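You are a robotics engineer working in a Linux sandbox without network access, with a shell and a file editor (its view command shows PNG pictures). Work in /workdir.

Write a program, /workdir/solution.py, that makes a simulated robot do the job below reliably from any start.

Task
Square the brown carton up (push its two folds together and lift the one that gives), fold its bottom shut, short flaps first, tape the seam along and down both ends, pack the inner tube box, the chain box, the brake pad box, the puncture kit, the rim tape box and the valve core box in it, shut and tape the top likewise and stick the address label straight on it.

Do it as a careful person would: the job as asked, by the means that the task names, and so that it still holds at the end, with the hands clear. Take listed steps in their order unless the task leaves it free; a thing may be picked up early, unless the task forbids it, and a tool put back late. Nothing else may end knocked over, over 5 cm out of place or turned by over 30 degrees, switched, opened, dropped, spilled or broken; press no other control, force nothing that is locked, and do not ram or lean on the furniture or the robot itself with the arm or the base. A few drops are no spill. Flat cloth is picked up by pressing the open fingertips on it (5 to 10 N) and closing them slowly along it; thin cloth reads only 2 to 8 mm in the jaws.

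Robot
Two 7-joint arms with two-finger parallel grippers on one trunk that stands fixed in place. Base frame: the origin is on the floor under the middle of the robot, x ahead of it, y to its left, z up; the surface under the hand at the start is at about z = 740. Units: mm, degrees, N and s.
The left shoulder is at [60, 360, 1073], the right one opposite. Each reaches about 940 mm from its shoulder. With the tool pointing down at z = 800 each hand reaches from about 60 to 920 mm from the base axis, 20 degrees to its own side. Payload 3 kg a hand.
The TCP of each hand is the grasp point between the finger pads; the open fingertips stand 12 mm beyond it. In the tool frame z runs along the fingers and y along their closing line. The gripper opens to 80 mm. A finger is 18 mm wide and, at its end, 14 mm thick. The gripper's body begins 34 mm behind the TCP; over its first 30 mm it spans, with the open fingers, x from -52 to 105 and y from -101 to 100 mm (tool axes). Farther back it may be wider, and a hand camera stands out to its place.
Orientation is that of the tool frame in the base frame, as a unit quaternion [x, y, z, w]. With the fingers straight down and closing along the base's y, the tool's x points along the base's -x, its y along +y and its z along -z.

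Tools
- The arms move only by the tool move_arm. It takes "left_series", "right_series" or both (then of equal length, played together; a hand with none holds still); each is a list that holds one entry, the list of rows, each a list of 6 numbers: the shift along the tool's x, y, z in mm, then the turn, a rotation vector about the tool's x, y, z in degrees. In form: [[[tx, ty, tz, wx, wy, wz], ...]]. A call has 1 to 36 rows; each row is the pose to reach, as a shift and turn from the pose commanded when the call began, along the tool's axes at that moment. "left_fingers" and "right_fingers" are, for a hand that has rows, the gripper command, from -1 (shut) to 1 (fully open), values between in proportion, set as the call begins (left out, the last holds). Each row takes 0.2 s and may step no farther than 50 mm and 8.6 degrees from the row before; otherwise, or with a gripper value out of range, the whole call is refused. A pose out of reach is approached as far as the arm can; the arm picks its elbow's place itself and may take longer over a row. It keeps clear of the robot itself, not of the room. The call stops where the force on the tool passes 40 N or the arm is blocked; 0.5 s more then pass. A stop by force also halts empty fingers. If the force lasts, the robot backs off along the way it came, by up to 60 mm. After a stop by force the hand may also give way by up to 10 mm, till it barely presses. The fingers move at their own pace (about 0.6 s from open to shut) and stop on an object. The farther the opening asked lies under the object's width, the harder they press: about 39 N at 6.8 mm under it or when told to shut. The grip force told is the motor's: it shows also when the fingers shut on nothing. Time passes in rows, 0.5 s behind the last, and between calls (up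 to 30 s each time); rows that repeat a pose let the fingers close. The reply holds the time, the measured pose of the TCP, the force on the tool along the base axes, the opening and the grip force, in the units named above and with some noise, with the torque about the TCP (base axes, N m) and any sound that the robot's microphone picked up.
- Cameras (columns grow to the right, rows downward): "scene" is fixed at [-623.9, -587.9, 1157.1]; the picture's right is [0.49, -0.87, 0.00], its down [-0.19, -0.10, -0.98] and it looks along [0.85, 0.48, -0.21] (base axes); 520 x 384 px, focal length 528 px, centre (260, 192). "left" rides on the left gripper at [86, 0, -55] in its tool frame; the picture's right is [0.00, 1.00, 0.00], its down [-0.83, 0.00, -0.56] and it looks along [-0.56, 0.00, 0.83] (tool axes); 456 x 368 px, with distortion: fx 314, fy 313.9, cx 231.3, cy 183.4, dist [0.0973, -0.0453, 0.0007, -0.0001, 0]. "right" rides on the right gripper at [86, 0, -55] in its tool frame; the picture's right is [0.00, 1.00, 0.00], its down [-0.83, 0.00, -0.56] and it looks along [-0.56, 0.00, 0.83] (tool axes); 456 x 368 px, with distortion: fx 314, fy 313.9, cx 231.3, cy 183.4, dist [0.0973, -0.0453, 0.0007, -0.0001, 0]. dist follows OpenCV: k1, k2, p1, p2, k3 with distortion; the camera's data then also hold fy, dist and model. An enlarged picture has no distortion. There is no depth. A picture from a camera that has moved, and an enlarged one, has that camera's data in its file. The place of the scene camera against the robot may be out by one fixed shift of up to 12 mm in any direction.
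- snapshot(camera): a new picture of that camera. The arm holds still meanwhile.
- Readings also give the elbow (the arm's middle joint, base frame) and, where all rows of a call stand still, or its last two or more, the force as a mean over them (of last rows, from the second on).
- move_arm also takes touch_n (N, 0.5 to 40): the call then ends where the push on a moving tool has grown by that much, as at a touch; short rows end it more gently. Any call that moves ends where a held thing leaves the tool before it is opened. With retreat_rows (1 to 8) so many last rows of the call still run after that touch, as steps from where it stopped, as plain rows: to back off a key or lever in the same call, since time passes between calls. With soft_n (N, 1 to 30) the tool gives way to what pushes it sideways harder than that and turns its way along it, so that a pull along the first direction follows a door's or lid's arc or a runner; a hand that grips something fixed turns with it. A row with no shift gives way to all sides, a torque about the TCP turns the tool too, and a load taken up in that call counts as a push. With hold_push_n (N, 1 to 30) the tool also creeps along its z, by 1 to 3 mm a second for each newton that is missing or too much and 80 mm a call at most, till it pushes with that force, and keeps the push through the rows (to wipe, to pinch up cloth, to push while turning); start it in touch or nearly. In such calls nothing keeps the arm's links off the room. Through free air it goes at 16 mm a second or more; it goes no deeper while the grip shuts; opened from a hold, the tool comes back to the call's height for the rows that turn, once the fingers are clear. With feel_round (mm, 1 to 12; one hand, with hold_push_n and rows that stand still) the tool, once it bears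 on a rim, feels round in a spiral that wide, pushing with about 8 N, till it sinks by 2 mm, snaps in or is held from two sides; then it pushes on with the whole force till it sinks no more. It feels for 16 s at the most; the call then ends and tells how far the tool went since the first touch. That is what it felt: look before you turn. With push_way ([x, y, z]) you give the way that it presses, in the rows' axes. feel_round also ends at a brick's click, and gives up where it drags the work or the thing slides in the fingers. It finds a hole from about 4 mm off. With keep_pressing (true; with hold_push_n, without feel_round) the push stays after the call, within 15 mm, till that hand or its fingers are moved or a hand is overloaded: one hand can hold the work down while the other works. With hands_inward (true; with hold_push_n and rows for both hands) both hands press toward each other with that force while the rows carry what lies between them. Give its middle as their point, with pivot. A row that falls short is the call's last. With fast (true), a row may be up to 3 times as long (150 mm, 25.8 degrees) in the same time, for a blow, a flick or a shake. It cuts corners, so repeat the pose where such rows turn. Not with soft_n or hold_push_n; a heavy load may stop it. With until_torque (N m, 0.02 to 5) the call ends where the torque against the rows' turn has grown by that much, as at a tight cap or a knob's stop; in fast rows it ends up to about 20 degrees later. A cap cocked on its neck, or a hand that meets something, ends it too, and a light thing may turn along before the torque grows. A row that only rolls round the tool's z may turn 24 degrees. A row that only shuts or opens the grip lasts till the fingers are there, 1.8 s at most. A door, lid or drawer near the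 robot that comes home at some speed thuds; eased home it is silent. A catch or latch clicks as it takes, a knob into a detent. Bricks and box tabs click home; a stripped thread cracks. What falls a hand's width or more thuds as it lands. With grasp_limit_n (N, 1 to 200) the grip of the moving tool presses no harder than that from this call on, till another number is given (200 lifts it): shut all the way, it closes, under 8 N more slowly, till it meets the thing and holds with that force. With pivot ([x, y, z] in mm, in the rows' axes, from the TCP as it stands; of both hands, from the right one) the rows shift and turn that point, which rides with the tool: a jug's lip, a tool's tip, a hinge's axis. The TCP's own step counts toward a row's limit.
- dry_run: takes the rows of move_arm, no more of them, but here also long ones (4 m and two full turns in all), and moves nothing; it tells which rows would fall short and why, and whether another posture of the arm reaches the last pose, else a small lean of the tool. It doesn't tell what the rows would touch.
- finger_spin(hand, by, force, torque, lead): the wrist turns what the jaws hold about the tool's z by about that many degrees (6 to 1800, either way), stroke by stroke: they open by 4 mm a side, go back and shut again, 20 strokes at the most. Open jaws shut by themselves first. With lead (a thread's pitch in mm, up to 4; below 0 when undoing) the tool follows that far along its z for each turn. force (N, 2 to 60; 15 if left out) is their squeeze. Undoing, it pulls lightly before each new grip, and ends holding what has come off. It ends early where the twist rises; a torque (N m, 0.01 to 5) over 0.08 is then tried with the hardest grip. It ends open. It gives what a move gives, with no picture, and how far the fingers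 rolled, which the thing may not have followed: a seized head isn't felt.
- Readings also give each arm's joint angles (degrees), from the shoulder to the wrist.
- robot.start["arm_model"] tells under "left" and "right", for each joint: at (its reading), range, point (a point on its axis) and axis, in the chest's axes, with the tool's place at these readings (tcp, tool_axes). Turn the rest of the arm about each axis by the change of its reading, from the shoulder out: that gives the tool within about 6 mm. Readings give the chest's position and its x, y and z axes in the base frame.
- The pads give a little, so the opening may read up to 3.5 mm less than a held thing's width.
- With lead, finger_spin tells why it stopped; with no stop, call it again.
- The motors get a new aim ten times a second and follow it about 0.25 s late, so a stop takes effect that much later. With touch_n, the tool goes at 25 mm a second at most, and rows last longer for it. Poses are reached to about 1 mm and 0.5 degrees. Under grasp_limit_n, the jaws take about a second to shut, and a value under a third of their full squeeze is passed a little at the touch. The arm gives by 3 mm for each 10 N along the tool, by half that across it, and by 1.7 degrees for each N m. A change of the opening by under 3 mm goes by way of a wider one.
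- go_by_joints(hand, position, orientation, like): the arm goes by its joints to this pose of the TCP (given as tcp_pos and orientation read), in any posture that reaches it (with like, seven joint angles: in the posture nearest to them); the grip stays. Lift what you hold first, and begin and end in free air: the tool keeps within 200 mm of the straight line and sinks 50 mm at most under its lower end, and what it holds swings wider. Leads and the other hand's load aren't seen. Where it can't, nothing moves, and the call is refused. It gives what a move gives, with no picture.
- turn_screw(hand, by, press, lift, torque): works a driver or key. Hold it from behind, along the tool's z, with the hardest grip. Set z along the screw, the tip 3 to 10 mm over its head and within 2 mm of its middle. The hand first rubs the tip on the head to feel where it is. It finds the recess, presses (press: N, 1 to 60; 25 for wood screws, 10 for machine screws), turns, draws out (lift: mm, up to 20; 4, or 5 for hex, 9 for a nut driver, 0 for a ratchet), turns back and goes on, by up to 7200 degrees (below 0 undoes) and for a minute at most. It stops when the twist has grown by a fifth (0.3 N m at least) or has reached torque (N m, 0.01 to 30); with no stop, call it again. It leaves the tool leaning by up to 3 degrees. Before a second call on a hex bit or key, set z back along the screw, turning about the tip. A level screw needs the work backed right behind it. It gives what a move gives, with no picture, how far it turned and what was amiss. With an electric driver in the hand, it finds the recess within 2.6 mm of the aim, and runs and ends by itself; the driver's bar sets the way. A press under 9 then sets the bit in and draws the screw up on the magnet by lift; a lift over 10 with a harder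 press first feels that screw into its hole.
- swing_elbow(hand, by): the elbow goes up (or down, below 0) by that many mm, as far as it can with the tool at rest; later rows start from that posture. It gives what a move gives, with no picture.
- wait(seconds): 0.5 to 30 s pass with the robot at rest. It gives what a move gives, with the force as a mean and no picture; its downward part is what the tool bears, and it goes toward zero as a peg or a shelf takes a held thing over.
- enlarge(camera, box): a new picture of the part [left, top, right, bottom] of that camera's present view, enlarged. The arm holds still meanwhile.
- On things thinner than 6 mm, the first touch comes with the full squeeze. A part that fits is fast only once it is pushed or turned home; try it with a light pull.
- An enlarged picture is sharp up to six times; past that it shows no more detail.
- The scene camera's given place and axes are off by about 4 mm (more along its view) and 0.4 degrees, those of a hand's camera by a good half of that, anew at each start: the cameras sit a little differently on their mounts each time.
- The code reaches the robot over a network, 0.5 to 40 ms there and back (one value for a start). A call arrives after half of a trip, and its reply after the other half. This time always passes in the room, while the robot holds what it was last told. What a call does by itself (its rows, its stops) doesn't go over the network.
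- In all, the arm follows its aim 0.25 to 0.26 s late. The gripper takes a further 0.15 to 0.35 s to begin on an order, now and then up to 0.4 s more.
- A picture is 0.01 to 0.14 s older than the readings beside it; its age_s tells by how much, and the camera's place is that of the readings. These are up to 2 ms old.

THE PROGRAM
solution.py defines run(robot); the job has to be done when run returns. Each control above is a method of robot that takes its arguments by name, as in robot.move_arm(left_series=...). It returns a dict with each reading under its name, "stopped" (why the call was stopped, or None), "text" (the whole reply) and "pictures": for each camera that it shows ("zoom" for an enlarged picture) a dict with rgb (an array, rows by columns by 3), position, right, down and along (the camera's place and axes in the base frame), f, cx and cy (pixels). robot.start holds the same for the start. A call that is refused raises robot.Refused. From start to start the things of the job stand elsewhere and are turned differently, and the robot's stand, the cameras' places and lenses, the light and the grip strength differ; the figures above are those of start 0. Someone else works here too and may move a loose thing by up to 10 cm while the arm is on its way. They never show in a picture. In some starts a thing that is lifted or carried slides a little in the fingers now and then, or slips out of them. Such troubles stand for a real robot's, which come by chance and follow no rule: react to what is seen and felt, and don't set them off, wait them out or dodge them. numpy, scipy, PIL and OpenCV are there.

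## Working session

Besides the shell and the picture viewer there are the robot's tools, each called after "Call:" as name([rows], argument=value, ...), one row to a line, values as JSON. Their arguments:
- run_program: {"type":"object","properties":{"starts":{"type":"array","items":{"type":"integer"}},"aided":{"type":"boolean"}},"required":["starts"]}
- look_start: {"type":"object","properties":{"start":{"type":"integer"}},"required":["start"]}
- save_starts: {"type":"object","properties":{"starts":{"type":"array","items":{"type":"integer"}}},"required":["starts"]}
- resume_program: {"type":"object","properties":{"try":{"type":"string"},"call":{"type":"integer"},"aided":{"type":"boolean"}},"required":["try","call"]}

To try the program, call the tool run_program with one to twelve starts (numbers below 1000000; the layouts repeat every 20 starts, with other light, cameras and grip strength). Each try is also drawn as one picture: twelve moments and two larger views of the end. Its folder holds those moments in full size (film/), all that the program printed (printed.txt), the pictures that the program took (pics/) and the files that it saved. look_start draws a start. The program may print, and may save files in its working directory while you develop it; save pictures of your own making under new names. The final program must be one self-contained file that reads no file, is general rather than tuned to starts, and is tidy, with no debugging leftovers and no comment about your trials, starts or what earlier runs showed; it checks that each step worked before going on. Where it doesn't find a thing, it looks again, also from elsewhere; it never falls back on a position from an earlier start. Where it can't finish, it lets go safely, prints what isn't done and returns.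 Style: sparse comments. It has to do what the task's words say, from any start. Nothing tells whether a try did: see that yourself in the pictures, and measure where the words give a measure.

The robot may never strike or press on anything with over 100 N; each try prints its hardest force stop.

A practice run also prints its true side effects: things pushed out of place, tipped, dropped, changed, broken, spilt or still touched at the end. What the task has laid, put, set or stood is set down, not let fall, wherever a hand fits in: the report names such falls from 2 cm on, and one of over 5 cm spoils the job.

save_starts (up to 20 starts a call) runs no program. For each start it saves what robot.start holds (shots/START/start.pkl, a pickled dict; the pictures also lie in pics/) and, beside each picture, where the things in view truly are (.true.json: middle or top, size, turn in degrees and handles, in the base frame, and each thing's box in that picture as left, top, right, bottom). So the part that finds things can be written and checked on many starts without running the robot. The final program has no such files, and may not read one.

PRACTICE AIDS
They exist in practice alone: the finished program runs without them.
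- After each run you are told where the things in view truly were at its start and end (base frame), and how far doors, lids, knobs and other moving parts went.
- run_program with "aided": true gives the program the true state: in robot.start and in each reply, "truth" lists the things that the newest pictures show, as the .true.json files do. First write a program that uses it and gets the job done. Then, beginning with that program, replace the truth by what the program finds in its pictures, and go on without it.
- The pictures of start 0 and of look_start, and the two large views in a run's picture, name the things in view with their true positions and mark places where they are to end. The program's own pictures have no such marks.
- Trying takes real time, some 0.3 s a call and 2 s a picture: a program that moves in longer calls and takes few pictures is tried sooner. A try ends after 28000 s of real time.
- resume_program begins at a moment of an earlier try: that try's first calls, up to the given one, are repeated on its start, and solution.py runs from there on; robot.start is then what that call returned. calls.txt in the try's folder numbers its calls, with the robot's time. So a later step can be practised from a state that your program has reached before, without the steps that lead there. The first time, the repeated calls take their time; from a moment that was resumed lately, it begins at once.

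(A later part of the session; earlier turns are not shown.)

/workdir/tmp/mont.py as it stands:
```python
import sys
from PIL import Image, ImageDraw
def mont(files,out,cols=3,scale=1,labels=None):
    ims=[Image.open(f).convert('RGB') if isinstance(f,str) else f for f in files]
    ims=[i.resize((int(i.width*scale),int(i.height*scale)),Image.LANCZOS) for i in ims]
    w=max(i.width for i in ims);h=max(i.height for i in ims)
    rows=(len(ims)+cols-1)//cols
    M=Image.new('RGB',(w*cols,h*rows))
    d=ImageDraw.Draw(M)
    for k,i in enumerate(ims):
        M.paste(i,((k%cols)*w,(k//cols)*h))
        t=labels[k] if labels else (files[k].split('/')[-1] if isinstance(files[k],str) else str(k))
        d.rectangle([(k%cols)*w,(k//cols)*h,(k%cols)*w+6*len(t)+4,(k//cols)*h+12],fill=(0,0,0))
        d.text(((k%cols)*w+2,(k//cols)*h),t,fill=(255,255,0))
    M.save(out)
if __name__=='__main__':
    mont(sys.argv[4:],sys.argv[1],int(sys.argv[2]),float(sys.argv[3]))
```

View /workdir/tmp/m.png

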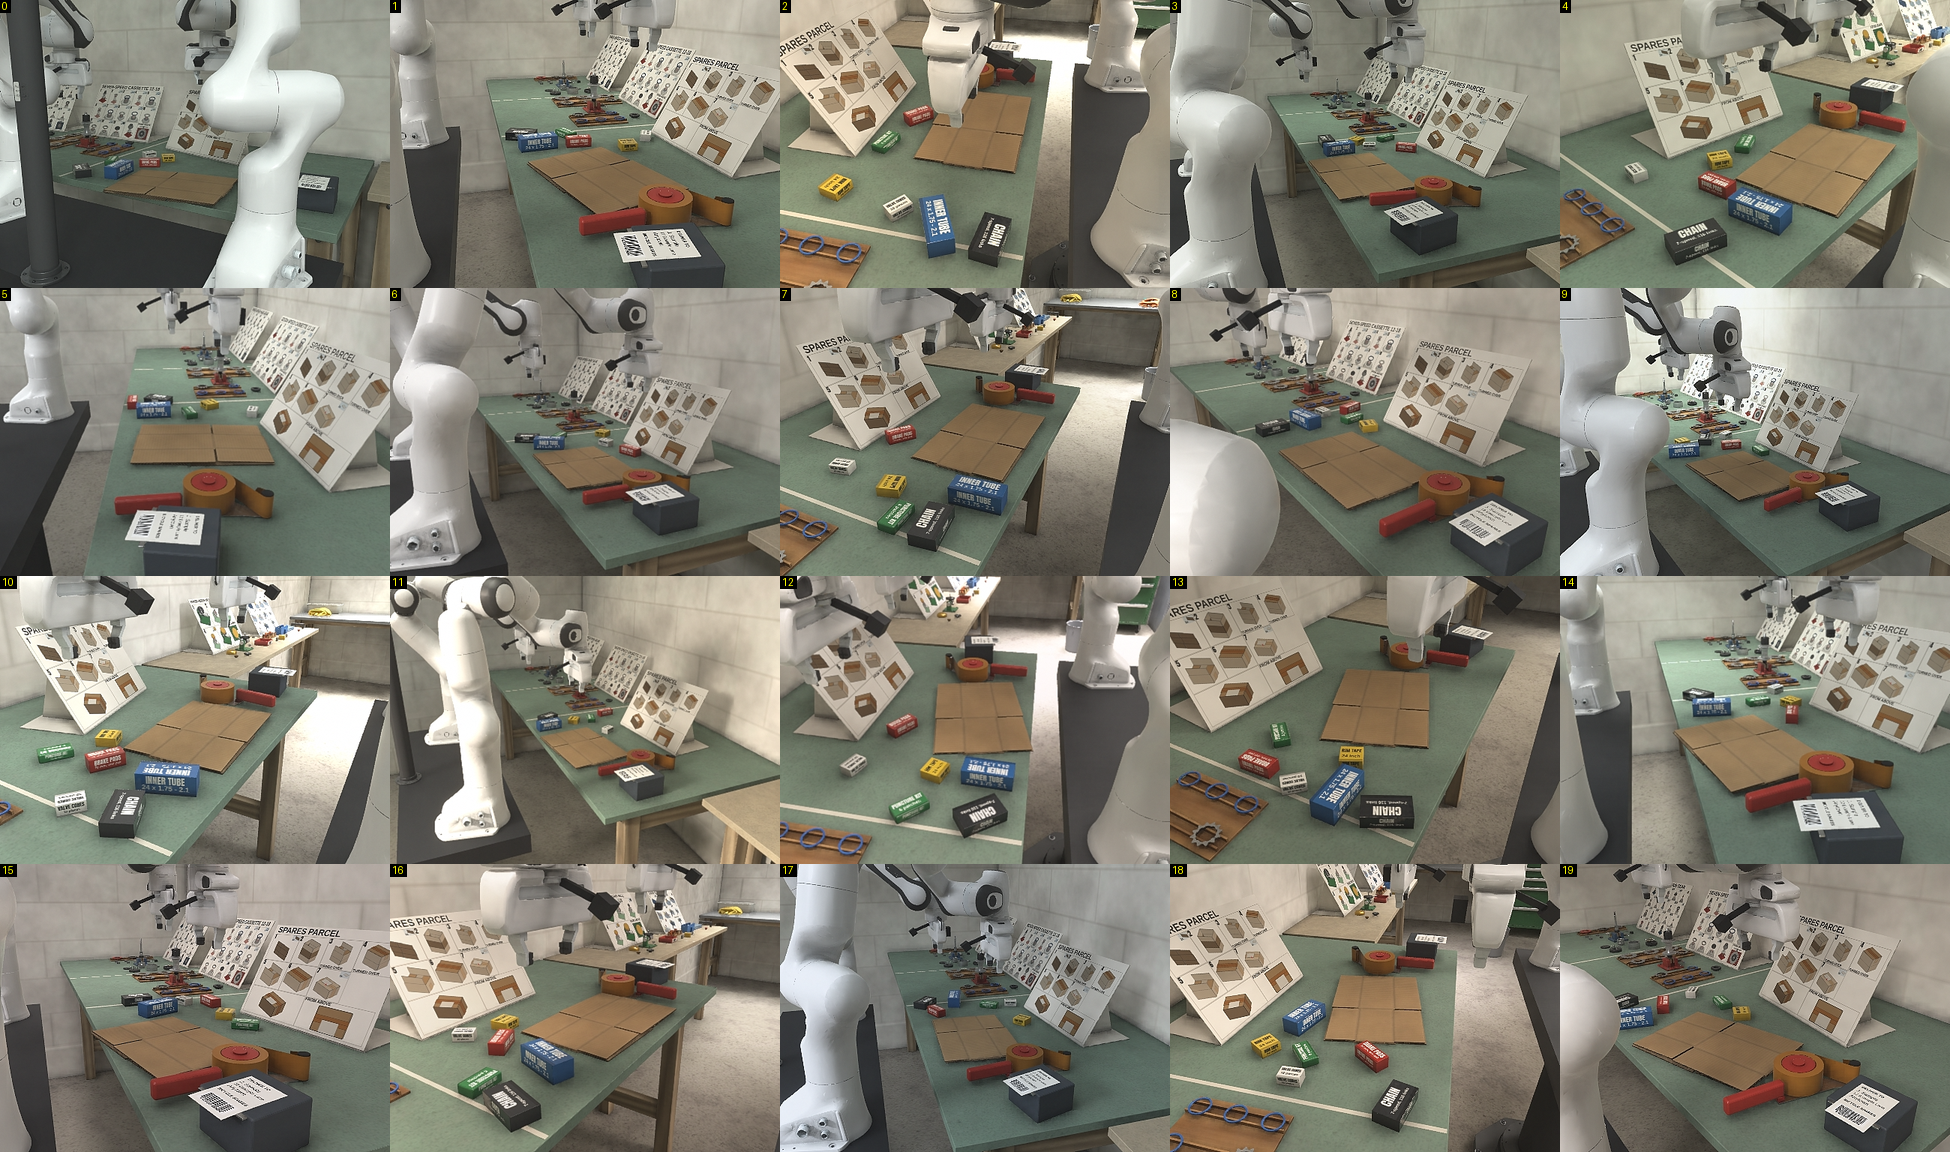

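```bash
cd /workdir; mkdir -p dev; cat > dev/base.py <<'E'
import numpy as np, cv2, json
from scipy.spatial.transform import Rotation as Rot
np.set_printoptions(precision=1, suppress=True, linewidth=160)
A=lambda *v: np.array(v,float)
X,Y,Z=np.eye(3)
def unit(v):
    v=np.asarray(v,float); return v/np.linalg.norm(v)
def rot(axis,deg): return Rot.from_rotvec(unit(axis)*np.radians(deg)).as_matrix()
def frame(z,x):
    z=unit(z); x=unit(x-z*np.dot(x,z)); return np.column_stack([x,np.cross(z,x),z])
DOWN=frame(-Z,-X)
def angle(R): return np.degrees(Rot.from_matrix(R).magnitude())
class Bot:
    def __init__(s,robot):
        s.r=robot; s.cmd={}; s.take(robot.start)
        for h in('left','right'): s.cmd[h]=s.pose(h)
    def take(s,rep):
        if 'left_tcp_pos' in rep: s.last=rep
        if rep.get('truth'): s.truth=rep['truth']
        return rep
    def pose(s,h): return A(*s.last[h+'_tcp_pos']),Rot.from_quat(s.last[h+'_orientation']).as_matrix()
    def force(s,h): return A(*s.last[h+'_ft_force'])
    def gap(s,h): return s.last[h+'_finger_gap']
    def show(s,tag='',hs=('left','right')):
        for h in hs:
            p,R=s.pose(h); print(tag,h,p,'z',np.round(R[:,2],2).tolist(),'F',s.force(h),'T',s.last[h+'_torque'],'gap',s.gap(h),s.last[h+'_grasp_force'],'q',np.round(s.last[h+'_joint angles']).astype(int).tolist(),'|',s.last.get('stopped'))
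    def move(s,left=None,right=None,lf=None,rf=None,step=40,turn=7.5,hold=0,**kw):
        W={h:(w if isinstance(w,list) else [w]) for h,w in(('left',left),('right',right)) if w is not None}
        for h,f in (('left',lf),('right',rf)):
            if f is not None and h not in W: W[h]=[s.cmd[h]]
        n=max(len(w) for w in W.values())
        for h in W: W[h]=[s.cmd[h]]+W[h]+[W[h][-1]]*(n-len(W[h]))
        P={h:[] for h in W}
        for i in range(n):
            k=max(1,int(np.ceil(max(max(np.linalg.norm(w[i+1][0]-w[i][0])/step,angle(w[i][1].T@w[i+1][1])/turn) for w in W.values())-1e-6)))
            for h,w in W.items():
                rv=Rot.from_matrix(w[i][1].T@w[i+1][1]).as_rotvec()
                for j in range(1,k+1):
                    P[h].append((w[i][0]+(w[i+1][0]-w[i][0])*j/k,w[i][1]@Rot.from_rotvec(rv*j/k).as_matrix()))
        for h in P: P[h]+=[P[h][-1]]*hold
        N=len(next(iter(P.values())))
        i=0
        while i<N:
            m=36
            for h in P:
                for j,(p,R) in enumerate(P[h][i:i+36]):
                    if angle(s.cmd[h][1].T@R)>170: m=min(m,j);break
            args=dict(kw)
            for h,f in(('left',lf),('right',rf)):
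                if h not in P: continue
                p0,R0=s.cmd[h]
                args[h+'_series']=[[[float(v) for v in np.r_[R0.T@(p-p0),Rot.from_matrix(R0.T@R).as_rotvec(degrees=True)]] for p,R in P[h][i:i+m]]]
                if f is not None: args[h+'_fingers']=float(np.clip(f/40-1,-1,1))
            rep=s.take(s.r.move_arm(**args))
            for h in P:
                s.cmd[h]=P[h][min(i+m,N)-1]
                p,R=s.pose(h)
                if rep['stopped'] or np.linalg.norm(p-s.cmd[h][0])>12 or angle(R.T@s.cmd[h][1])>5 or 'hold_push_n' in kw or 'soft_n' in kw:
                    F=R.T@s.force(h)
                    s.cmd[h]=(p-R@(F*A(.15,.15,.3))*(np.linalg.norm(F)>2),R)
            if rep['stopped']:
                print('STOP',rep['stopped']); return rep
            i+=m
        return rep
    def snap(s,cam,name=None,box=None):
        rep=s.r.enlarge(camera=cam,box=box) if box else s.r.snapshot(camera=cam)
        s.take(rep)
        pic=rep['pictures']['zoom' if box else cam]
        if name: cv2.imwrite(name+'.png',np.ascontiguousarray(pic['rgb'][:,:,::-1])); json.dump({k:(np.asarray(v).tolist()) for k,v in pic.items() if k!='rgb'},open(name+'.json','w'))
        return pic
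CAMP=A(86,0,-55); CAMA=unit(A(-.5614,0,.8275))
def campose(eye,target,down):
    al=unit(target-eye); d=unit(down-al*np.dot(down,al)); r=np.cross(d,al)
    C=np.column_stack([r,d,al]); Ct=np.column_stack([Y,np.cross(CAMA,Y),CAMA])
    R=C@Ct.T
    return eye-R@CAMP,R
E
cat > dev/mk.sh <<'E'
#!/bin/bash
cd /workdir; cat dev/base.py "$@" > solution.py
E
chmod +x dev/mk.sh
cat > dev/e1.py <<'E'
def run(robot):
    b=Bot(robot)
    rep=b.move(left=(A(400,400,1100),DOWN),right=campose(A(450,-100,1100),A(800,-100,880),X))
    print(rep['text']); print(rep.keys(), rep['pictures'].keys())
    b.show()
    b.snap('right','a0'); b.snap('right','a1',[60,40,400,330])
    b.move(right=campose(A(420,0,1150),A(420,0,740),X)); b.show()
    b.snap('right','b0')
    b.move(right=campose(A(450,-254,1050),A(450,-254,740),Y)); b.show()
    b.snap('right','c0'); b.snap('right','c1',[20,80,440,300])
    b.move(right=campose(A(423,-410,1050),A(423,-410,740),X)); b.show()
    b.snap('right','d0'); b.snap('right','d1',[100,60,360,300])
    print(b.truth)
E
dev/mk.sh dev/e1.py
```

```text
(no output)
```

Call:
run_program(starts=[2], aided=true)

```text
start 2: the program ran to its end; ended at 10 s after 11 calls; force stops 0; side effects: none; picture: runs/003_start2/film.png
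truly, at the start (base frame, mm): brown carton middle [423.0, 100.0, 742.0], turned -90.0 degrees; inner tube box middle [420.0, 412.0, 761.0], turned 117.0 degrees; brown carton inside top [378.0, 100.0, 818.0], turned -90.0 degrees; chain box middle [314.0, 415.0, 754.0], turned 84.0 degrees; brake pad box middle [600.0, 31.0, 755.0], turned -131.0 degrees; puncture kit middle [638.0, 167.0, 751.0], turned -103.0 degrees; rim tape box middle [671.0, 353.0, 752.0], turned 77.0 degrees; valve core box middle [512.0, 381.0, 752.0], turned -127.0 degrees; address label middle [423.0, -410.0, 815.0], turned -90.0 degrees; brown carton back top flap middle [512.0, -50.0, 751.0], turned to 0.0 degrees (shut 90.0, open 0.0); brown carton back wall middle [423.0, -50.0, 751.0], turned to 178.0 degrees (shut 90.0, open 0.0); brown carton back bottom flap middle [334.0, -50.0, 751.0], turned to 0.0 degrees (shut 90.0, open 0.0); brown carton front top flap middle [512.0, 100.0, 742.0], turned to 0.0 degrees (shut 90.0, open 0.0); red tape gun middle [452.0, -254.0, 769.0], turned 0.0 degrees; brown carton left top flap middle [508.0, 135.0, 748.0], turned to 0.0 degrees (shut 90.0, open 0.0); brown carton left wall middle [423.0, 135.0, 748.0], turned to 2.0 degrees (shut 90.0, open 0.0)
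truly, at the end (base frame, mm): brown carton middle [423.0, 100.0, 742.0], turned -90.0 degrees; inner tube box middle [420.0, 412.0, 761.0], turned 117.0 degrees; brown carton inside top [378.0, 100.0, 818.0], turned -90.0 degrees; chain box middle [314.0, 415.0, 754.0], turned 84.0 degrees; brake pad box middle [600.0, 31.0, 755.0], turned -131.0 degrees; puncture kit middle [638.0, 167.0, 751.0], turned -103.0 degrees; rim tape box middle [671.0, 353.0, 752.0], turned 77.0 degrees; valve core box middle [512.0, 381.0, 752.0], turned -127.0 degrees; address label middle [423.0, -410.0, 815.0], turned -90.0 degrees; label feeder middle [449.0, -410.0, 777.0], turned -90.0 degrees; red tape gun middle [452.0, -254.0, 769.0], turned 0.0 degrees; sprocket spacer middle [553.0, 505.0, 755.0], turned -90.0 degrees; brown carton back wall middle [423.0, -50.0, 751.0], turned to 178.0 degrees (shut 90.0, open 0.0); brown carton back top flap middle [512.0, -50.0, 751.0], turned to 0.0 degrees (shut 90.0, open 0.0); twelve-tooth sprocket middle [563.0, 590.0, 756.0], turned -90.0 degrees; sprocket spacer middle [628.0, 505.0, 755.0], turned -90.0 degrees
truly, parts that move: brown carton back top flap turns from 90 (shut) to 0 (open) degrees: 0 at the start, 0 to 0 on the way, 0 at the end; brown carton back wall turns from 90 (shut) to 0 (open) degrees: 178 at the start, 178 to 178 on the way, 178 at the end; brown carton back bottom flap turns from 90 (shut) to 0 (open) degrees: 0 at the start, 0 to 0 on the way, 0 at the end; brown carton front top flap turns from 90 (shut) to 0 (open) degrees: 0 at the start, 0 to 0 on the way, 0 at the end; brown carton left top flap turns from 90 (shut) to 0 (open) degrees: 0 at the start, 0 to 0 on the way, 0 at the end; brown carton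 left wall turns from 90 (shut) to 0 (open) degrees: 2 at the start, 2 to 2 on the way, 2 at the end; brown carton front bottom flap turns from 90 (shut) to 0 (open) degrees: 0 at the start, 0 to 0 on the way, 0 at the end; brown carton right wall turns from 90 (shut) to 0 (open) degrees: 2 at the start, 2 to 2 on the way, 2 at the end
 0.2  0. ] T [-0.05, 0.02, -0.03] gap 80.0 0.0 q [6, 6, -12, 128, -2, 81, -5] | None
[{'name': 'brown carton', 'centre': [423.0, 100.0, 742.0], 'size': [220.0, 101.0, 4.0], 'yaw': -90.0, 'tilt': 0, 'foot_top_z': [740.0, 743.0]}, {'name': 'inner tube box', 'centre': [420.0, 412.0, 761.0], 'size': [115.0, 50.0, 42.0], 'yaw': 117.0, 'tilt': 0, 'foot_top_z': [740.0, 782.0]}, {'name': 'brown carton inside', 'top': [378.0, 100.0, 818.0], 'size': [208.0, 138.0], 'yaw': -90.0}, {'name': 'chain box', 'centre': [314.0, 415.0, 754.0], 'size': [95.0, 55.0, 28.0], 'yaw': 84.0, 'tilt': 0, 'foot_top_z': [740.0, 768.0]}, {'name': 'brake pad box', 'centre': [600.0, 31.0, 755.0], 'size': [78.0, 36.0, 30.0], 'yaw': -131.0, 'tilt': 0, 'foot_top_z': [740.0, 770.0]}, {'name': 'puncture kit', 'centre': [638.0, 167.0, 751.0], 'size': [75.0, 40.0, 22.0], 'yaw': -103.0, 'tilt': 0, 'foot_top_z': [740.0, 762.0]}, {'name': 'rim tape box', 'centre': [671.0, 353.0, 752.0], 'size': [50.0, 50.0, 24.0], 'yaw': 77.0, 'tilt': 0, 'foot_top_z': [740.0, 764.0]}, {'name': 'valve core box', 'centre': [512.0, 381.0, 752.0], 'size': [50.0, 34.0, 24.0], 'yaw': -127.0, 'tilt': 0, 'foot_top_z': [740.0, 764.0]}, {'name': 'address label', 'centre': [423.0, -410.0, 815.0], 'size': [76.0, 114.0, 0.0], 'yaw': -90.0, 'tilt': 0, 'foot_top_z': [814.0, 816.0]}, {'name': 'label feeder', 'centre': [449.0, -410.0, 777.0], 'size': [120.0, 118.0, 75.0], 'yaw': -90.0, 'tilt': 0, 'foot_top_z': [740.0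, 815.0]}, {'name': 'red tape gun', 'centre': [452.0, -254.0, 769.0], 'size': [307.0, 125.0, 58.0], 'yaw': 0.0, 'tilt': 0, 'foot_top_z': [740.0, 798.0], 'handles': [[358.0, -272.0, 769.0]]}, {'name': 'sprocket spacer', 'centre': [553.0, 505.0, 755.0], 'size': [42.0, 40.0, 3.0], 'yaw': -90.0, 'tilt': 0, 'foot_top_z': [754.0, 757.0]}, {'name': 'brown carton back wall', 'centre': [423.0, -50.0, 751.0], 'moves': 'turns', 'axis': [-1.0, 0.0, 0.0], 'pivot': [423.0, -160.0, 749.0], 'now': 178.0, 'shut_open': [90.0, 0.0]}, {'name': 'brown carton back top flap', 'centre': [512.0, -50.0, 751.0], 'handles': [[542.0, -50.0, 751.0]], 'moves': 'turns', 'axis': [0.0, 1.0, 0.0], 'pivot': [474.0, -50.0, 751.0], 'now': 0.0, 'shut_open': [90.0, 0.0]}, {'name': 'twelve-tooth sprocket', 'centre': [563.0, 590.0, 756.0], 'size': [50.0, 50.0, 5.0], 'yaw': -90.0, 'tilt': 1, 'foot_top_z': [754.0, 759.0]}, {'name': 'sprocket spacer', 'centre': [628.0, 505.0, 755.0], 'size': [42.0, 40.0, 3.0], 'yaw': -90.0, 'tilt': 0, 'foot_top_z': [754.0, 757.0]}]
```

```bash
cd /workdir; ls -R runs/003_start2 | head -80; head -c 3500 runs/003_start2/printed.txt; cat runs/003_start2/calls.txt; cd runs/003_start2; python3 ../../tmp/mont.py ../../tmp/m.png 3 1 a0.png a1.png b0.png c0.png c1.png d0.png d1.png; python3 -c "
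from PIL import Image
print(Image.open('a1.png').size,Image.open('c1.png').size)"
```

```text
runs/003_start2:
a0.json
a0.png
a1.json
a1.png
b0.json
b0.png
c0.json
c0.png
c1.json
c1.png
calls.txt
d0.json
d0.png
d1.json
d1.png
film
film.png
pics
printed.txt
solution.py

runs/003_start2/film:
00_0s.png
01_0s.png
02_0s.png
03_7s.png
04_7s.png
05_7s.png
06_7s.png
07_7s.png
08_7s.png
09_10s.png
10_10s.png
11_10s.png

runs/003_start2/pics:
000_left.json
000_left.png
000_right.json
000_right.png
000_scene.json
000_scene.png
002_right.json
002_right.png
003_zoom.json
003_zoom.png
005_right.json
005_right.png
008_right.json
008_right.png
009_zoom.json
009_zoom.png
011_right.json
011_right.png
012_zoom.json
012_zoom.png
time_s: 1.4
left_tcp_pos: [399.3, 399.0, 1101.1]
left_orientation: [0.0, 1.0, -0.001, 0.001]
left_ft_force: [-0.2, -0.2, -0.5]
left_torque: [0.0, 0.0, -0.03]
left_finger_gap: 80.3
left_grasp_force: 0.0
left_joint angles: [-5.5, -38.9, -1.0, 150.2, -0.6, 68.6, -6.0]
left_elbow: [-73.3, 349.8, 1370.6]
right_tcp_pos: [551.1, -100.6, 1085.3]
right_orientation: [-0.002, 0.979, 0.001, 0.205]
right_ft_force: [1.0, 0.8, 0.4]
right_torque: [0.01, 0.07, 0.0]
right_finger_gap: 80.0
right_grasp_force: 0.1
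right_joint angles: [27.0, -7.9, 2.6, 132.2, -18.8, 36.3, 42.7]
right_elbow: [91.7, -337.2, 1396.5]
left joints allow a turn about the tool's z of: [260.0, -180.0]
right joints allow a turn about the tool's z of: [80.0, -250.0]
chest position: [0.3, -0.2, 1072.9]
chest axes: [[1.0, 0.0, -0.0001], [0.0, 1.0, 0.0], [0.0001, 0.0, 1.0]]
dict_keys(['stopped', 'text', 'time_s', 'left_tcp_pos', 'left_orientation', 'left_ft_force', 'left_torque', 'left_finger_gap', 'left_grasp_force', 'left_joint angles', 'left_elbow', 'right_tcp_pos', 'right_orientation', 'right_ft_force', 'right_torque', 'right_finger_gap', 'right_grasp_force', 'right_joint angles', 'right_elbow', "left joints allow a turn about the tool's z of", "right joints allow a turn about the tool's z of", 'chest position', 'chest axes', 'truth', 'pictures']) dict_keys([])
 left [ 399.3  399.  1101.1] z [0.0, -0.0, -1.0] F [-0.2 -0.2 -0.5] T [0.0, 0.0, -0.03] gap 80.3 0.0 q [-6, -39, -1, 150, -1, 69, -6] | None
 right [ 551.1 -100.6 1085.3] z [0.4, 0.0, -0.92] F [1.  0.8 0.4] T [0.01, 0.07, 0.0] gap 80.0 0.1 q [27, -8, 3, 132, -19, 36, 43] | None
 left [ 399.2  399.2 1100.4] z [0.0, 0.0, -1.0] F [ 0.   0.8 -0.3] T [-0.02, -0.02, 0.0] gap 80.3 0.0 q [-6, -39, -1, 150, -1, 69, -6] | None
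 right [ 460.5    1.3 1057.6] z [-0.56, -0.0, -0.83] F [-0.1  0.5  0.3] T [0.0, -0.03, 0.0] gap 80.0 0.0 q [30, 16, 6, 98, 17, 94, 33] | None
 left [ 399.1  398.7 1100.5] z [0.0, 0.0, -1.0] F [ 0.4 -0.8 -0.3] T [0.03, -0.02, 0.02] gap 80.3 0.0 q [-6, -39, -1, 150, -1, 69, -6] | None
 right [ 450.  -213.4  957.1] z [0.0, -0.56, -0.83] F [-0.1  0.4 -0.4] T [0.04, 0.0, 0.02] gap 80.0 0.0 q [25, -2, 6, 139, -31, 66, -40] | None
 left [ 399.   399.  1100.5] z [0.0, 0.0, -1.0] F [-0.3  0.3 -0.1] T [-0.01, -0.04, 0.02] gap 80.3 0.1 q [-6, -39, -1, 150, -1, 69, -6] | None
 right [ 464.2 -409.5  956.1] z [-0.56, -0.0, -0.83] F [-0.7  0.2  0. ] T [-0.05, 0.02, -0.03] gap 80.0 0.0 q [6, 6, -12, 128, -2, 81, -5] | None
[{'name': 'brown carton', 'centre': [423.0, 100.0, 742.0], 'size': [220.0, 101.0, 4.0], 'yaw': -90.0, 'tilt': 0, 'foot_top_z': [740.0, 743.0]}, {'name': 'inner tube box', 'centre': [420.0, 412.0, 761.0], 'size': [115.0, 50.0, 42.0], 'yaw': 117.0, 'tilt': 0, 'foot_top_z': [740.0, 782.0]}, {'name': 'brown carton inside', 'top': [378.0, 100.0, 818.0], 'size': [208.0, 138.0], 'yaw': -90.0}, {'name': 'chain box', 'centre': [314.0, 415.0, 754.0], 'size': [95.0, 55.0, 28.0], 'yaw': 84.0, 'tilt': 0, 'foot_top_z': [740.0, 768.0]}, {'name': 'brake pad box', 'centre': [600.0, 31.0, 755.0], 'size': [78.0, 36.0, 30.0], 'yaw': -131.0, 'tilt': 0, 'foot_top_z': [740.0, 770.0]}, {'name': 'puncture kit', 'centre': [638.0, 167.0, 751.0], 'size': [75.0, 40.0, 22.0], 'yaw': -103.0, 'tilt': 0, 'foot_top_z': [740.0, 762.0]}, {'name': 'rim tape box', 'centre': [671.0, 353.0, 752.0], 'size': [50.0, 50.0, 24.0], 'yaw': 77.0, 'tilt': 0, 'foot_top_z': [740.0, 764.0]}, {'name': 'valve core box', 'centre': [512.0, 381.0, 752.0], 'size': [50.1 1.4 s move_arm
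2 1.4 s snapshot
3 1.4 s enlarge
4 3.7 s move_arm
5 3.7 s snapshot
6 6.7 s move_arm
7 6.8 s snapshot
8 6.8 s enlarge
9 9.7 s move_arm
10 9.7 s snapshot
11 9.7 s enlarge
(456, 373) (456, 373)
```

View /workdir/tmp/m.png

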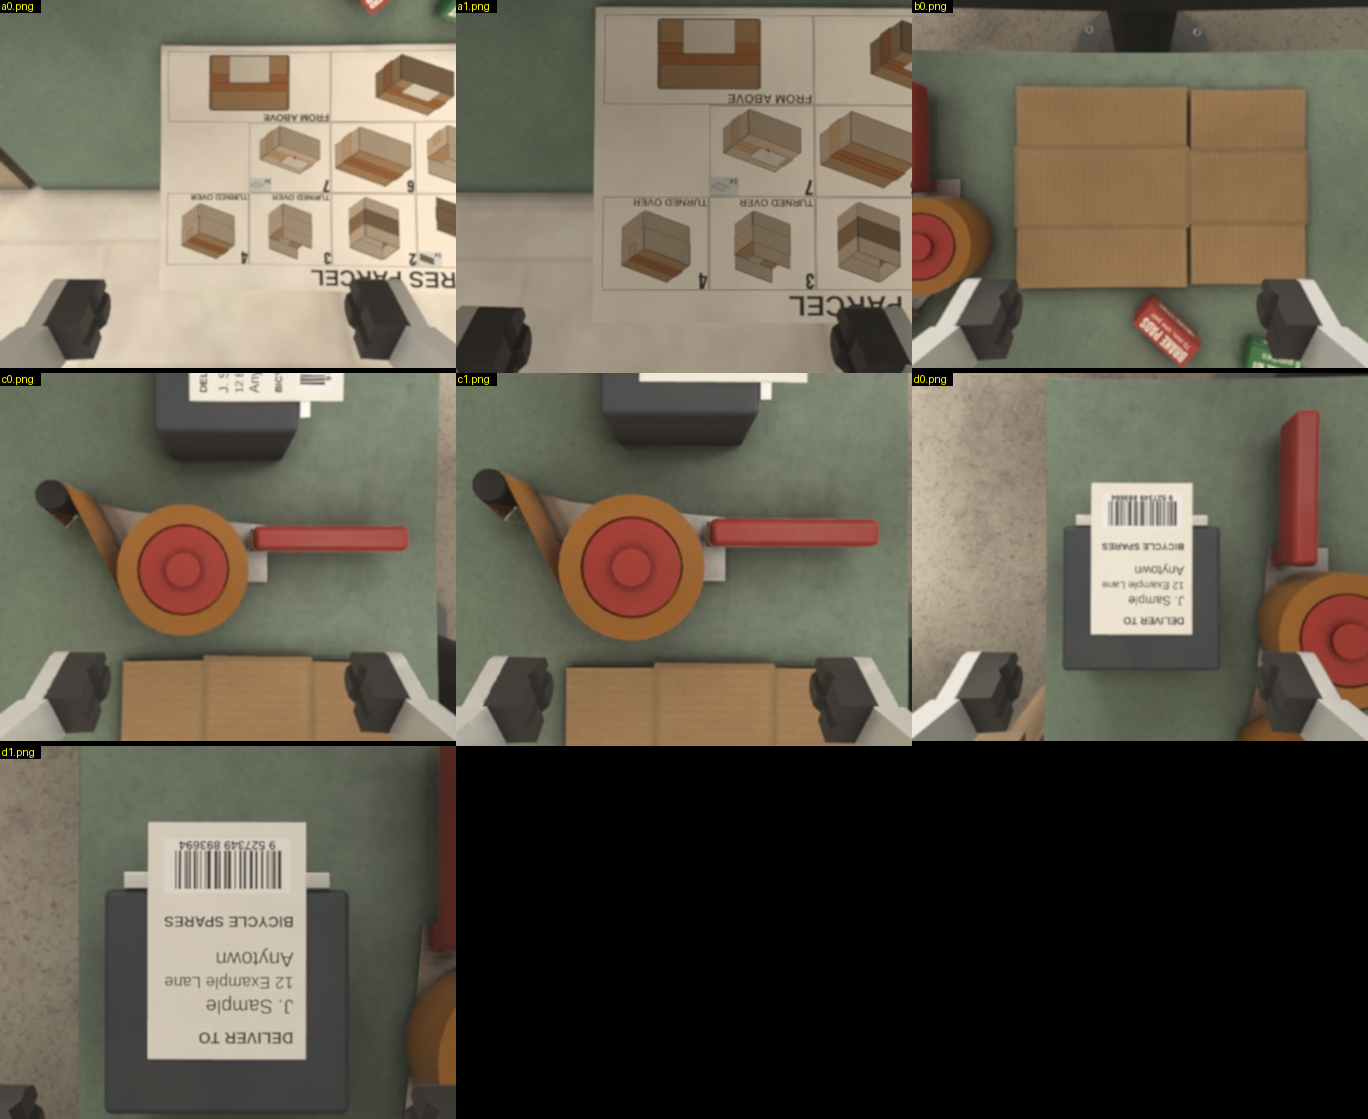

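```bash
cd /workdir; cat > dev/e1.py <<'E'
def run(robot):
    b=Bot(robot)
    b.move(left=(A(400,450,1100),DOWN),right=campose(A(500,30,1130),A(800,30,850),X))
    b.snap('right','a0')
    k=0
    for r in (40,130,200):
        for c in (70,175,280):
            k+=1; b.snap('right','a%d'%k,[c,r,c+115,r+93])
    b.move(right=campose(A(570,-290,960),A(570,-290,740),Y)); b.show()
    b.snap('right','c0'); b.snap('right','c1',[150,120,300,240])
    b.move(right=campose(A(560,-130,930),A(570,-290,770),-Y)); b.show()
    b.snap('right','c2'); b.snap('right','c3',[150,120,300,240])
    b.move(right=(A(560,-250,1000),DOWN)); b.show()
    b.move(right=campose(A(560,-450,930),A(570,-290,770),Y)); b.show()
    b.snap('right','c4'); b.snap('right','c5',[150,120,300,240])
E
dev/mk.sh dev/e1.py
```

```text
(no output)
```

Call:
run_program(starts=[2])

```text
start 2: the program crashed; ended at 15 s after 21 calls; force stops 0; side effects: none; picture: runs/004_start2/film.png
truly, at the start (base frame, mm): brown carton middle [423.0, 100.0, 742.0], turned -90.0 degrees; inner tube box middle [420.0, 412.0, 761.0], turned 117.0 degrees; brown carton inside top [378.0, 100.0, 818.0], turned -90.0 degrees; chain box middle [314.0, 415.0, 754.0], turned 84.0 degrees; brake pad box middle [600.0, 31.0, 755.0], turned -131.0 degrees; puncture kit middle [638.0, 167.0, 751.0], turned -103.0 degrees; rim tape box middle [671.0, 353.0, 752.0], turned 77.0 degrees; valve core box middle [512.0, 381.0, 752.0], turned -127.0 degrees; address label middle [423.0, -410.0, 815.0], turned -90.0 degrees; brown carton back top flap middle [512.0, -50.0, 751.0], turned to 0.0 degrees (shut 90.0, open 0.0); brown carton back wall middle [423.0, -50.0, 751.0], turned to 178.0 degrees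 (shut 90.0, open 0.0); brown carton back bottom flap middle [334.0, -50.0, 751.0], turned to 0.0 degrees (shut 90.0, open 0.0); brown carton front top flap middle [512.0, 100.0, 742.0], turned to 0.0 degrees (shut 90.0, open 0.0); red tape gun middle [452.0, -254.0, 769.0], turned 0.0 degrees; brown carton left top flap middle [508.0, 135.0, 748.0], turned to 0.0 degrees (shut 90.0, open 0.0); brown carton left wall middle [423.0, 135.0, 748.0], turned to 2.0 degrees (shut 90.0, open 0.0)
truly, at the end (base frame, mm): brown carton middle [423.0, 100.0, 742.0], turned -90.0 degrees; inner tube box middle [420.0, 412.0, 761.0], turned 117.0 degrees; brown carton inside top [378.0, 100.0, 818.0], turned -90.0 degrees; chain box middle [314.0, 415.0, 754.0], turned 84.0 degrees; brake pad box middle [600.0, 31.0, 755.0], turned -131.0 degrees; puncture kit middle [638.0, 167.0, 751.0], turned -103.0 degrees; rim tape box middle [671.0, 353.0, 752.0], turned 77.0 degrees; valve core box middle [512.0, 381.0, 752.0], turned -127.0 degrees; address label middle [423.0, -410.0, 815.0], turned -90.0 degrees; red tape gun middle [452.0, -254.0, 769.0], turned 0.0 degrees; brown carton back top flap middle [512.0, -50.0, 751.0], turned to 0.0 degrees (shut 90.0, open 0.0); label feeder middle [449.0, -410.0, 777.0], turned -90.0 degrees; brown carton back wall middle [423.0, -50.0, 751.0], turned to 178.0 degrees (shut 90.0, open 0.0); brown carton back bottom flap middle [334.0, -50.0, 751.0], turned to 0.0 degrees (shut 90.0, open 0.0); leaflet middle [787.0, 25.0, 873.0], turned -90.0 degrees; brown carton front top flap middle [512.0, 100.0, 742.0], turned to 0.0 degrees (shut 90.0, open 0.0)
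truly, parts that move: brown carton back top flap turns from 90 (shut) to 0 (open) degrees: 0 at the start, 0 to 0 on the way, 0 at the end; brown carton back wall turns from 90 (shut) to 0 (open) degrees: 178 at the start, 178 to 178 on the way, 178 at the end; brown carton back bottom flap turns from 90 (shut) to 0 (open) degrees: 0 at the start, 0 to 0 on the way, 0 at the end; brown carton front top flap turns from 90 (shut) to 0 (open) degrees: 0 at the start, 0 to 0 on the way, 0 at the end; brown carton left top flap turns from 90 (shut) to 0 (open) degrees: 0 at the start, 0 to 0 on the way, 0 at the end; brown carton left wall turns from 90 (shut) to 0 (open) degrees: 2 at the start, 2 to 2 on the way, 2 at the end
 left [ 399.4  449.  1100.7] z [0.0, 0.0, -1.0] F [-0.7 -0.6  0.2] T [0.01, 0.02, 0.0] gap 80.3 0.1 q [-9, -37, -5, 149, -3, 68, -12] | None
 right [ 569.9 -251.   867.2] z [0.0, -0.56, -0.83] F [-0.5 -0.7  0.2] T [0.01, -0.01, 0.05] gap 80.0 0.0 q [20, 21, 1, 123, -40, 56, -41] | None
 left [ 399.6  448.7 1100.7] z [0.0, 0.0, -1.0] F [-0.4 -0.5  0.6] T [0.01, -0.01, 0.0] gap 80.3 0.0 q [-9, -37, -5, 149, -3, 68, -12] | None
 right [ 562.4 -224.   891.6] z [0.07, -0.18, -0.98] F [ 0.6  0.  -0.2] T [0.01, 0.03, 0.01] gap 80.0 0.2 q [-56, 44, 77, 128, -66, 62, -208] | None
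 left [ 399.7  448.6 1100.6] z [0.0, 0.0, -1.0] F [-0.2  1.1  0.5] T [-0.01, 0.01, -0.02] gap 80.3 0.2 q [-9, -37, -5, 149, -3, 68, -12] | None
 right [ 563.1 -226.9  899.6] z [0.07, -0.17, -0.98] F [ 0.3  0.7 -0.3] T [-0.03, 0.01, 0.02] gap 80.0 0.2 q [-60, 86, 94, 127, -92, 98, -209] | None
Traceback (most recent call last):
  File "solution.py", line 90, in run
    b.move(right=campose(A(560,-450,930),A(570,-290,770),Y)); b.show()
    ~~~~~~^^^^^^^^^^^^^^^^^^^^^^^^^^^^^^^^^^^^^^^^^^^^^^^^^^
  File "solution.py", line 54, in move
    rep=s.take(s.r.move_arm(**args))
               ~~~~~~~~~~~~^^^^^^^^
Refused: the rows must be a list of 1 to 36 entries
```

```bash
cd /workdir/runs/004_start2; python3 - <<'E'
import sys; sys.path.insert(0,'/workdir/tmp')
from mont import mont
from PIL import Image
ims=[Image.open(f'a{k}.png').rotate(180) for k in range(9,0,-1)]
mont(ims,'/workdir/tmp/m.png',3,1)
mont([f'c{k}.png' for k in range(4)],'/workdir/tmp/m2.png',2,1.3)
E
```

```text
(no output)
```

View /workdir/tmp/m.png

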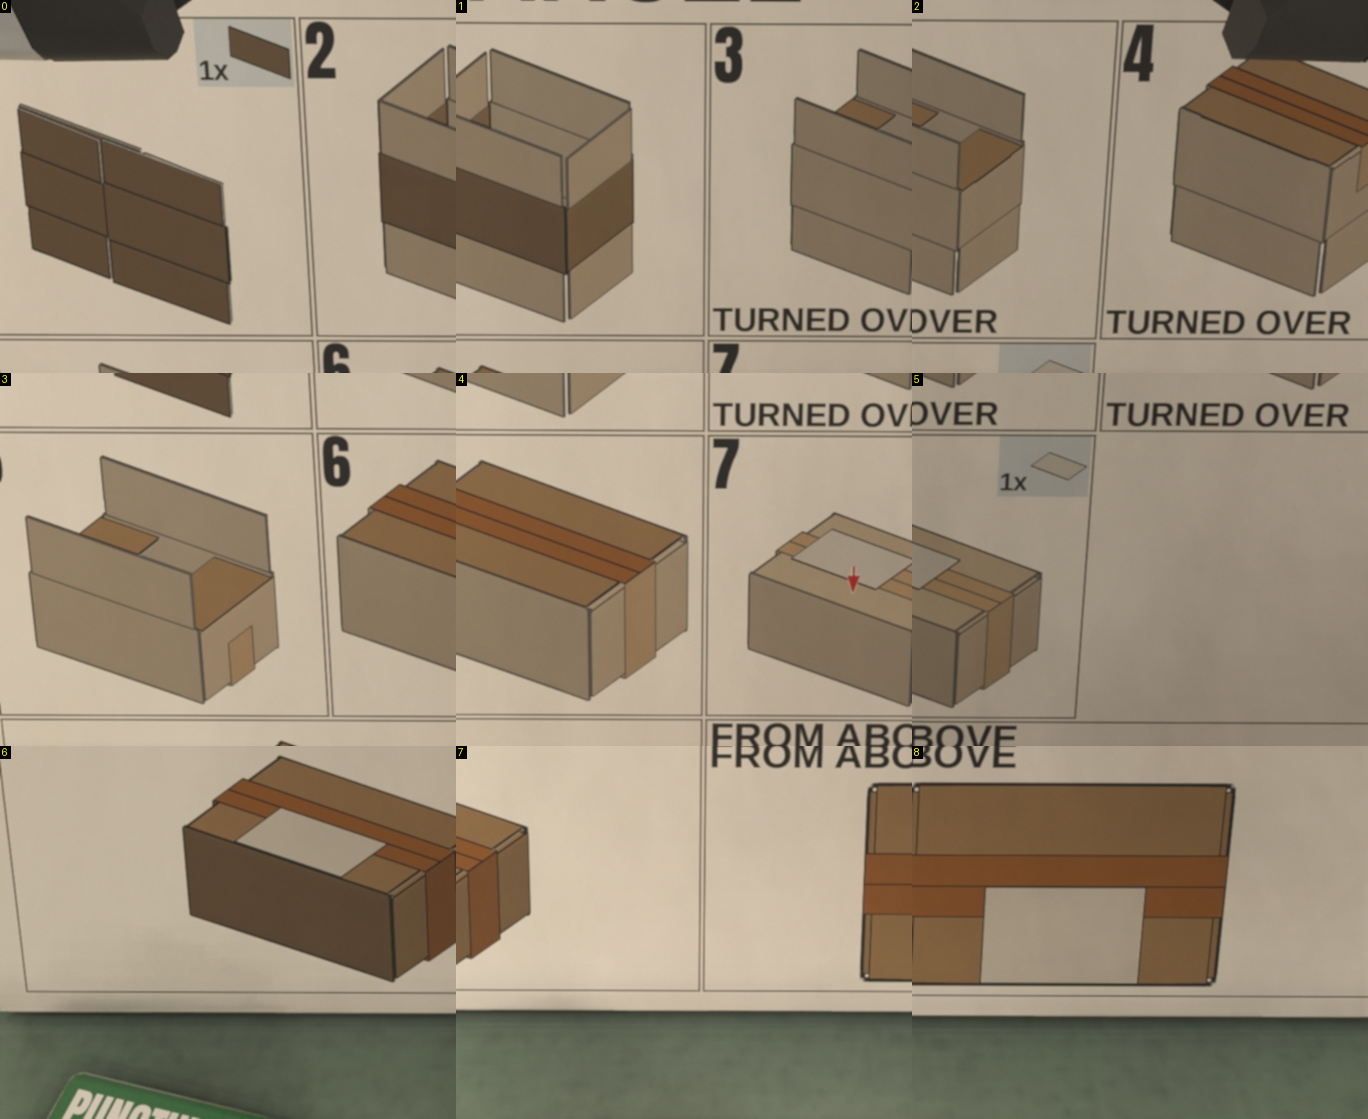

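View /workdir/tmp/m2.png

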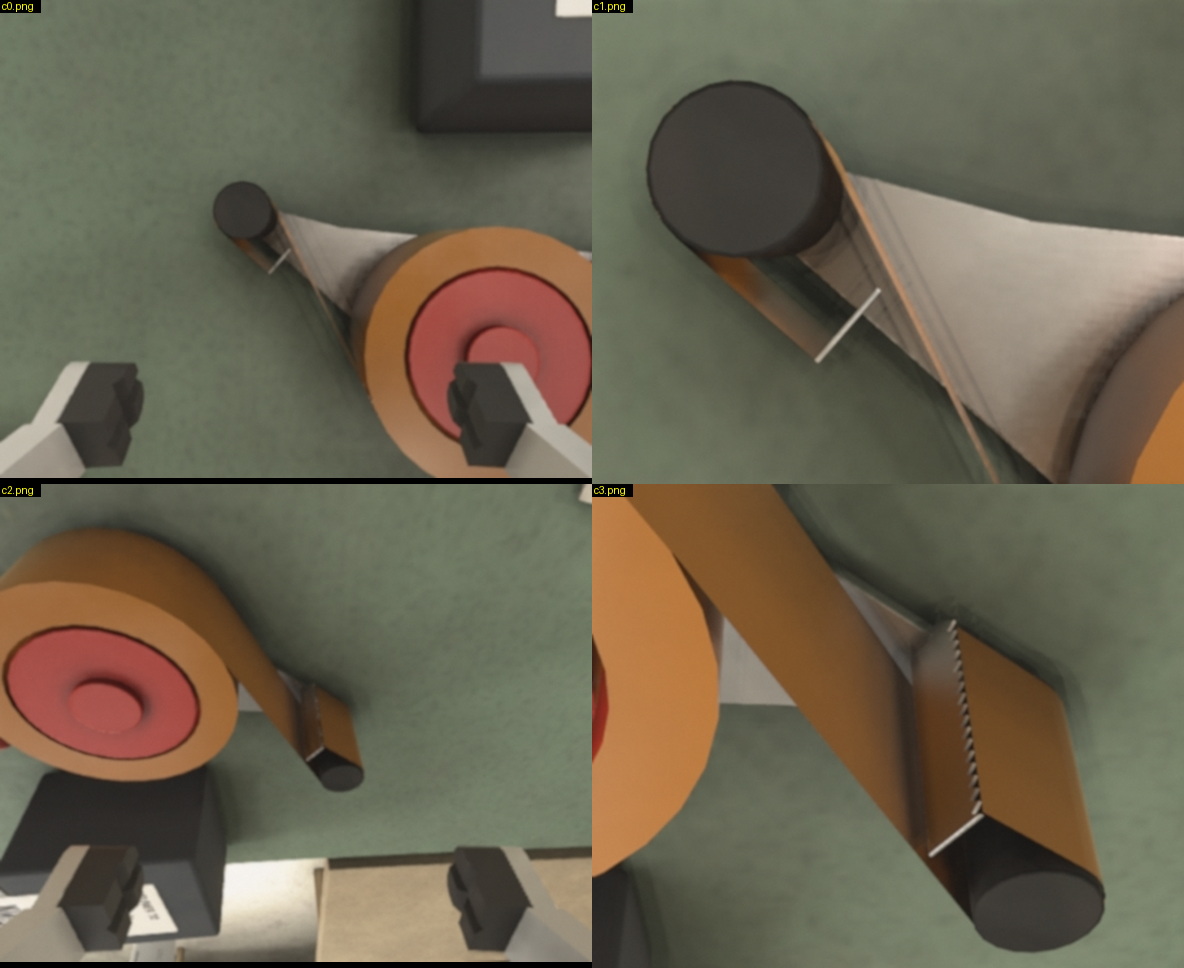

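```bash
cd /workdir; sed -i 's/if angle(s.cmd\[h\]\[1\].T@R)>170: m=min(m,j);break/if angle(s.cmd[h][1].T@R)>170: m=min(m,max(j,1));break/' dev/base.py; cat > dev/e1.py <<'E'
def run(robot):
    b=Bot(robot)
    b.move(left=(A(500,200,1000),DOWN),right=(A(450,-250,1050),DOWN))
    b.move(right=campose(A(500,-150,1050),A(500,200,1050),Z)) 
    b.move(right=campose(A(500,-150,1050),A(500,200,1050),Z)); b.show()
    b.snap('right','c0'); b.snap('right','c1',[110,80,350,280])
    b.move(left=(A(500,200,1000),rot(Z,-90)@DOWN))
    b.snap('right','c2'); b.snap('right','c3',[110,80,350,280])
    b.move(lf=0,hold=4)
    b.snap('right','c4',[190,100,270,165])
    b.snap('left','c5')
    b.show()
E
dev/mk.sh dev/e1.py
```

```text
(no output)
```

Call:
run_program(starts=[2])

```text
start 2: the program ran to its end; ended at 11 s after 11 calls; force stops 0; side effects: none; picture: runs/005_start2/film.png
truly, at the start (base frame, mm): brown carton middle [423.0, 100.0, 742.0], turned -90.0 degrees; inner tube box middle [420.0, 412.0, 761.0], turned 117.0 degrees; brown carton inside top [378.0, 100.0, 818.0], turned -90.0 degrees; chain box middle [314.0, 415.0, 754.0], turned 84.0 degrees; brake pad box middle [600.0, 31.0, 755.0], turned -131.0 degrees; puncture kit middle [638.0, 167.0, 751.0], turned -103.0 degrees; rim tape box middle [671.0, 353.0, 752.0], turned 77.0 degrees; valve core box middle [512.0, 381.0, 752.0], turned -127.0 degrees; address label middle [423.0, -410.0, 815.0], turned -90.0 degrees; brown carton back top flap middle [512.0, -50.0, 751.0], turned to 0.0 degrees (shut 90.0, open 0.0); brown carton back wall middle [423.0, -50.0, 751.0], turned to 178.0 degrees (shut 90.0, open 0.0); brown carton back bottom flap middle [334.0,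 -50.0, 751.0], turned to 0.0 degrees (shut 90.0, open 0.0); brown carton front top flap middle [512.0, 100.0, 742.0], turned to 0.0 degrees (shut 90.0, open 0.0); red tape gun middle [452.0, -254.0, 769.0], turned 0.0 degrees; brown carton left top flap middle [508.0, 135.0, 748.0], turned to 0.0 degrees (shut 90.0, open 0.0); brown carton left wall middle [423.0, 135.0, 748.0], turned to 2.0 degrees (shut 90.0, open 0.0)
truly, at the end (base frame, mm): brown carton middle [423.0, 100.0, 742.0], turned -90.0 degrees; inner tube box middle [420.0, 412.0, 761.0], turned 117.0 degrees; brown carton inside top [378.0, 100.0, 818.0], turned -90.0 degrees; chain box middle [314.0, 415.0, 754.0], turned 84.0 degrees; brake pad box middle [600.0, 31.0, 755.0], turned -131.0 degrees; puncture kit middle [638.0, 167.0, 751.0], turned -103.0 degrees; rim tape box middle [671.0, 353.0, 752.0], turned 77.0 degrees; valve core box middle [512.0, 381.0, 752.0], turned -127.0 degrees; address label middle [423.0, -410.0, 815.0], turned -90.0 degrees; brown carton left top flap middle [508.0, 135.0, 748.0], turned to 0.0 degrees (shut 90.0, open 0.0); brown carton left wall middle [423.0, 135.0, 748.0], turned to 2.0 degrees (shut 90.0, open 0.0); brown carton front top flap middle [512.0, 100.0, 742.0], turned to 0.0 degrees (shut 90.0, open 0.0); brown carton left bottom flap middle [338.0, 135.0, 748.0], turned to 0.0 degrees (shut 90.0, open 0.0); brown carton front bottom flap middle [334.0, 100.0, 742.0], turned to 0.0 degrees (shut 90.0, open 0.0); brown carton back top flap middle [512.0, -50.0, 751.0], turned to 0.0 degrees (shut 90.0, open 0.0); brown carton back wall middle [423.0, -50.0, 751.0], turned to 178.0 degrees (shut 90.0, open 0.0)
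truly, parts that move: brown carton back top flap turns from 90 (shut) to 0 (open) degrees: 0 at the start, 0 to 0 on the way, 0 at the end; brown carton back wall turns from 90 (shut) to 0 (open) degrees: 178 at the start, 178 to 178 on the way, 178 at the end; brown carton back bottom flap turns from 90 (shut) to 0 (open) degrees: 0 at the start, 0 to 0 on the way, 0 at the end; brown carton front top flap turns from 90 (shut) to 0 (open) degrees: 0 at the start, 0 to 0 on the way, 0 at the end; brown carton left top flap turns from 90 (shut) to 0 (open) degrees: 0 at the start, 0 to 0 on the way, 0 at the end; brown carton left wall turns from 90 (shut) to 0 (open) degrees: 2 at the start, 2 to 2 on the way, 2 at the end; brown carton left bottom flap turns from 90 (shut) to 0 (open) degrees: 0 at the start, 0 to 0 on the way, 0 at the end; brown carton front bottom flap turns from 90 (shut) to 0 (open) degrees: 0 at the start, 0 to 0 on the way, 0 at the end
 left [ 500.1  197.8 1000. ] z [0.0, 0.0, -1.0] F [-0.1  0.9  0.2] T [-0.02, -0.01, -0.02] gap 80.3 0.1 q [4, -8, 17, 139, 3, 49, 18] | None
 right [ 500.1  -56.9 1090.6] z [0.0, 0.83, -0.56] F [-0.5  0.4 -0.3] T [0.02, -0.01, 0.05] gap 80.0 0.0 q [90, -22, -62, 138, 54, 38, -105] | None
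 left [ 500.7  199.8 1000.3] z [-0.0, 0.0, -1.0] F [ 0.6 -0.7  0. ] T [0.01, 0.0, -0.01] gap 0.1 30.4 q [10, -8, 10, 139, 2, 49, -71] | None
 right [ 500.1  -57.  1090.6] z [0.0, 0.83, -0.56] F [-1.5 -0.2  0.1] T [-0.03, -0.04, -0.01] gap 80.0 0.1 q [90, -22, -62, 138, 54, 38, -105] | None
```

```bash
cd /workdir/runs/005_start2; python3 ../../tmp/mont.py ../../tmp/m.png 3 1 c?.png; python3 -c "
from PIL import Image
print(Image.open('film.png').size, Image.open('film/11_11s.png').size)"; ls film
```

```text
(1280, 1000) (640, 400)
00_0s.png
01_0s.png
02_5s.png
03_5s.png
04_5s.png
05_5s.png
06_11s.png
07_11s.png
08_11s.png
09_11s.png
10_11s.png
11_11s.png
```

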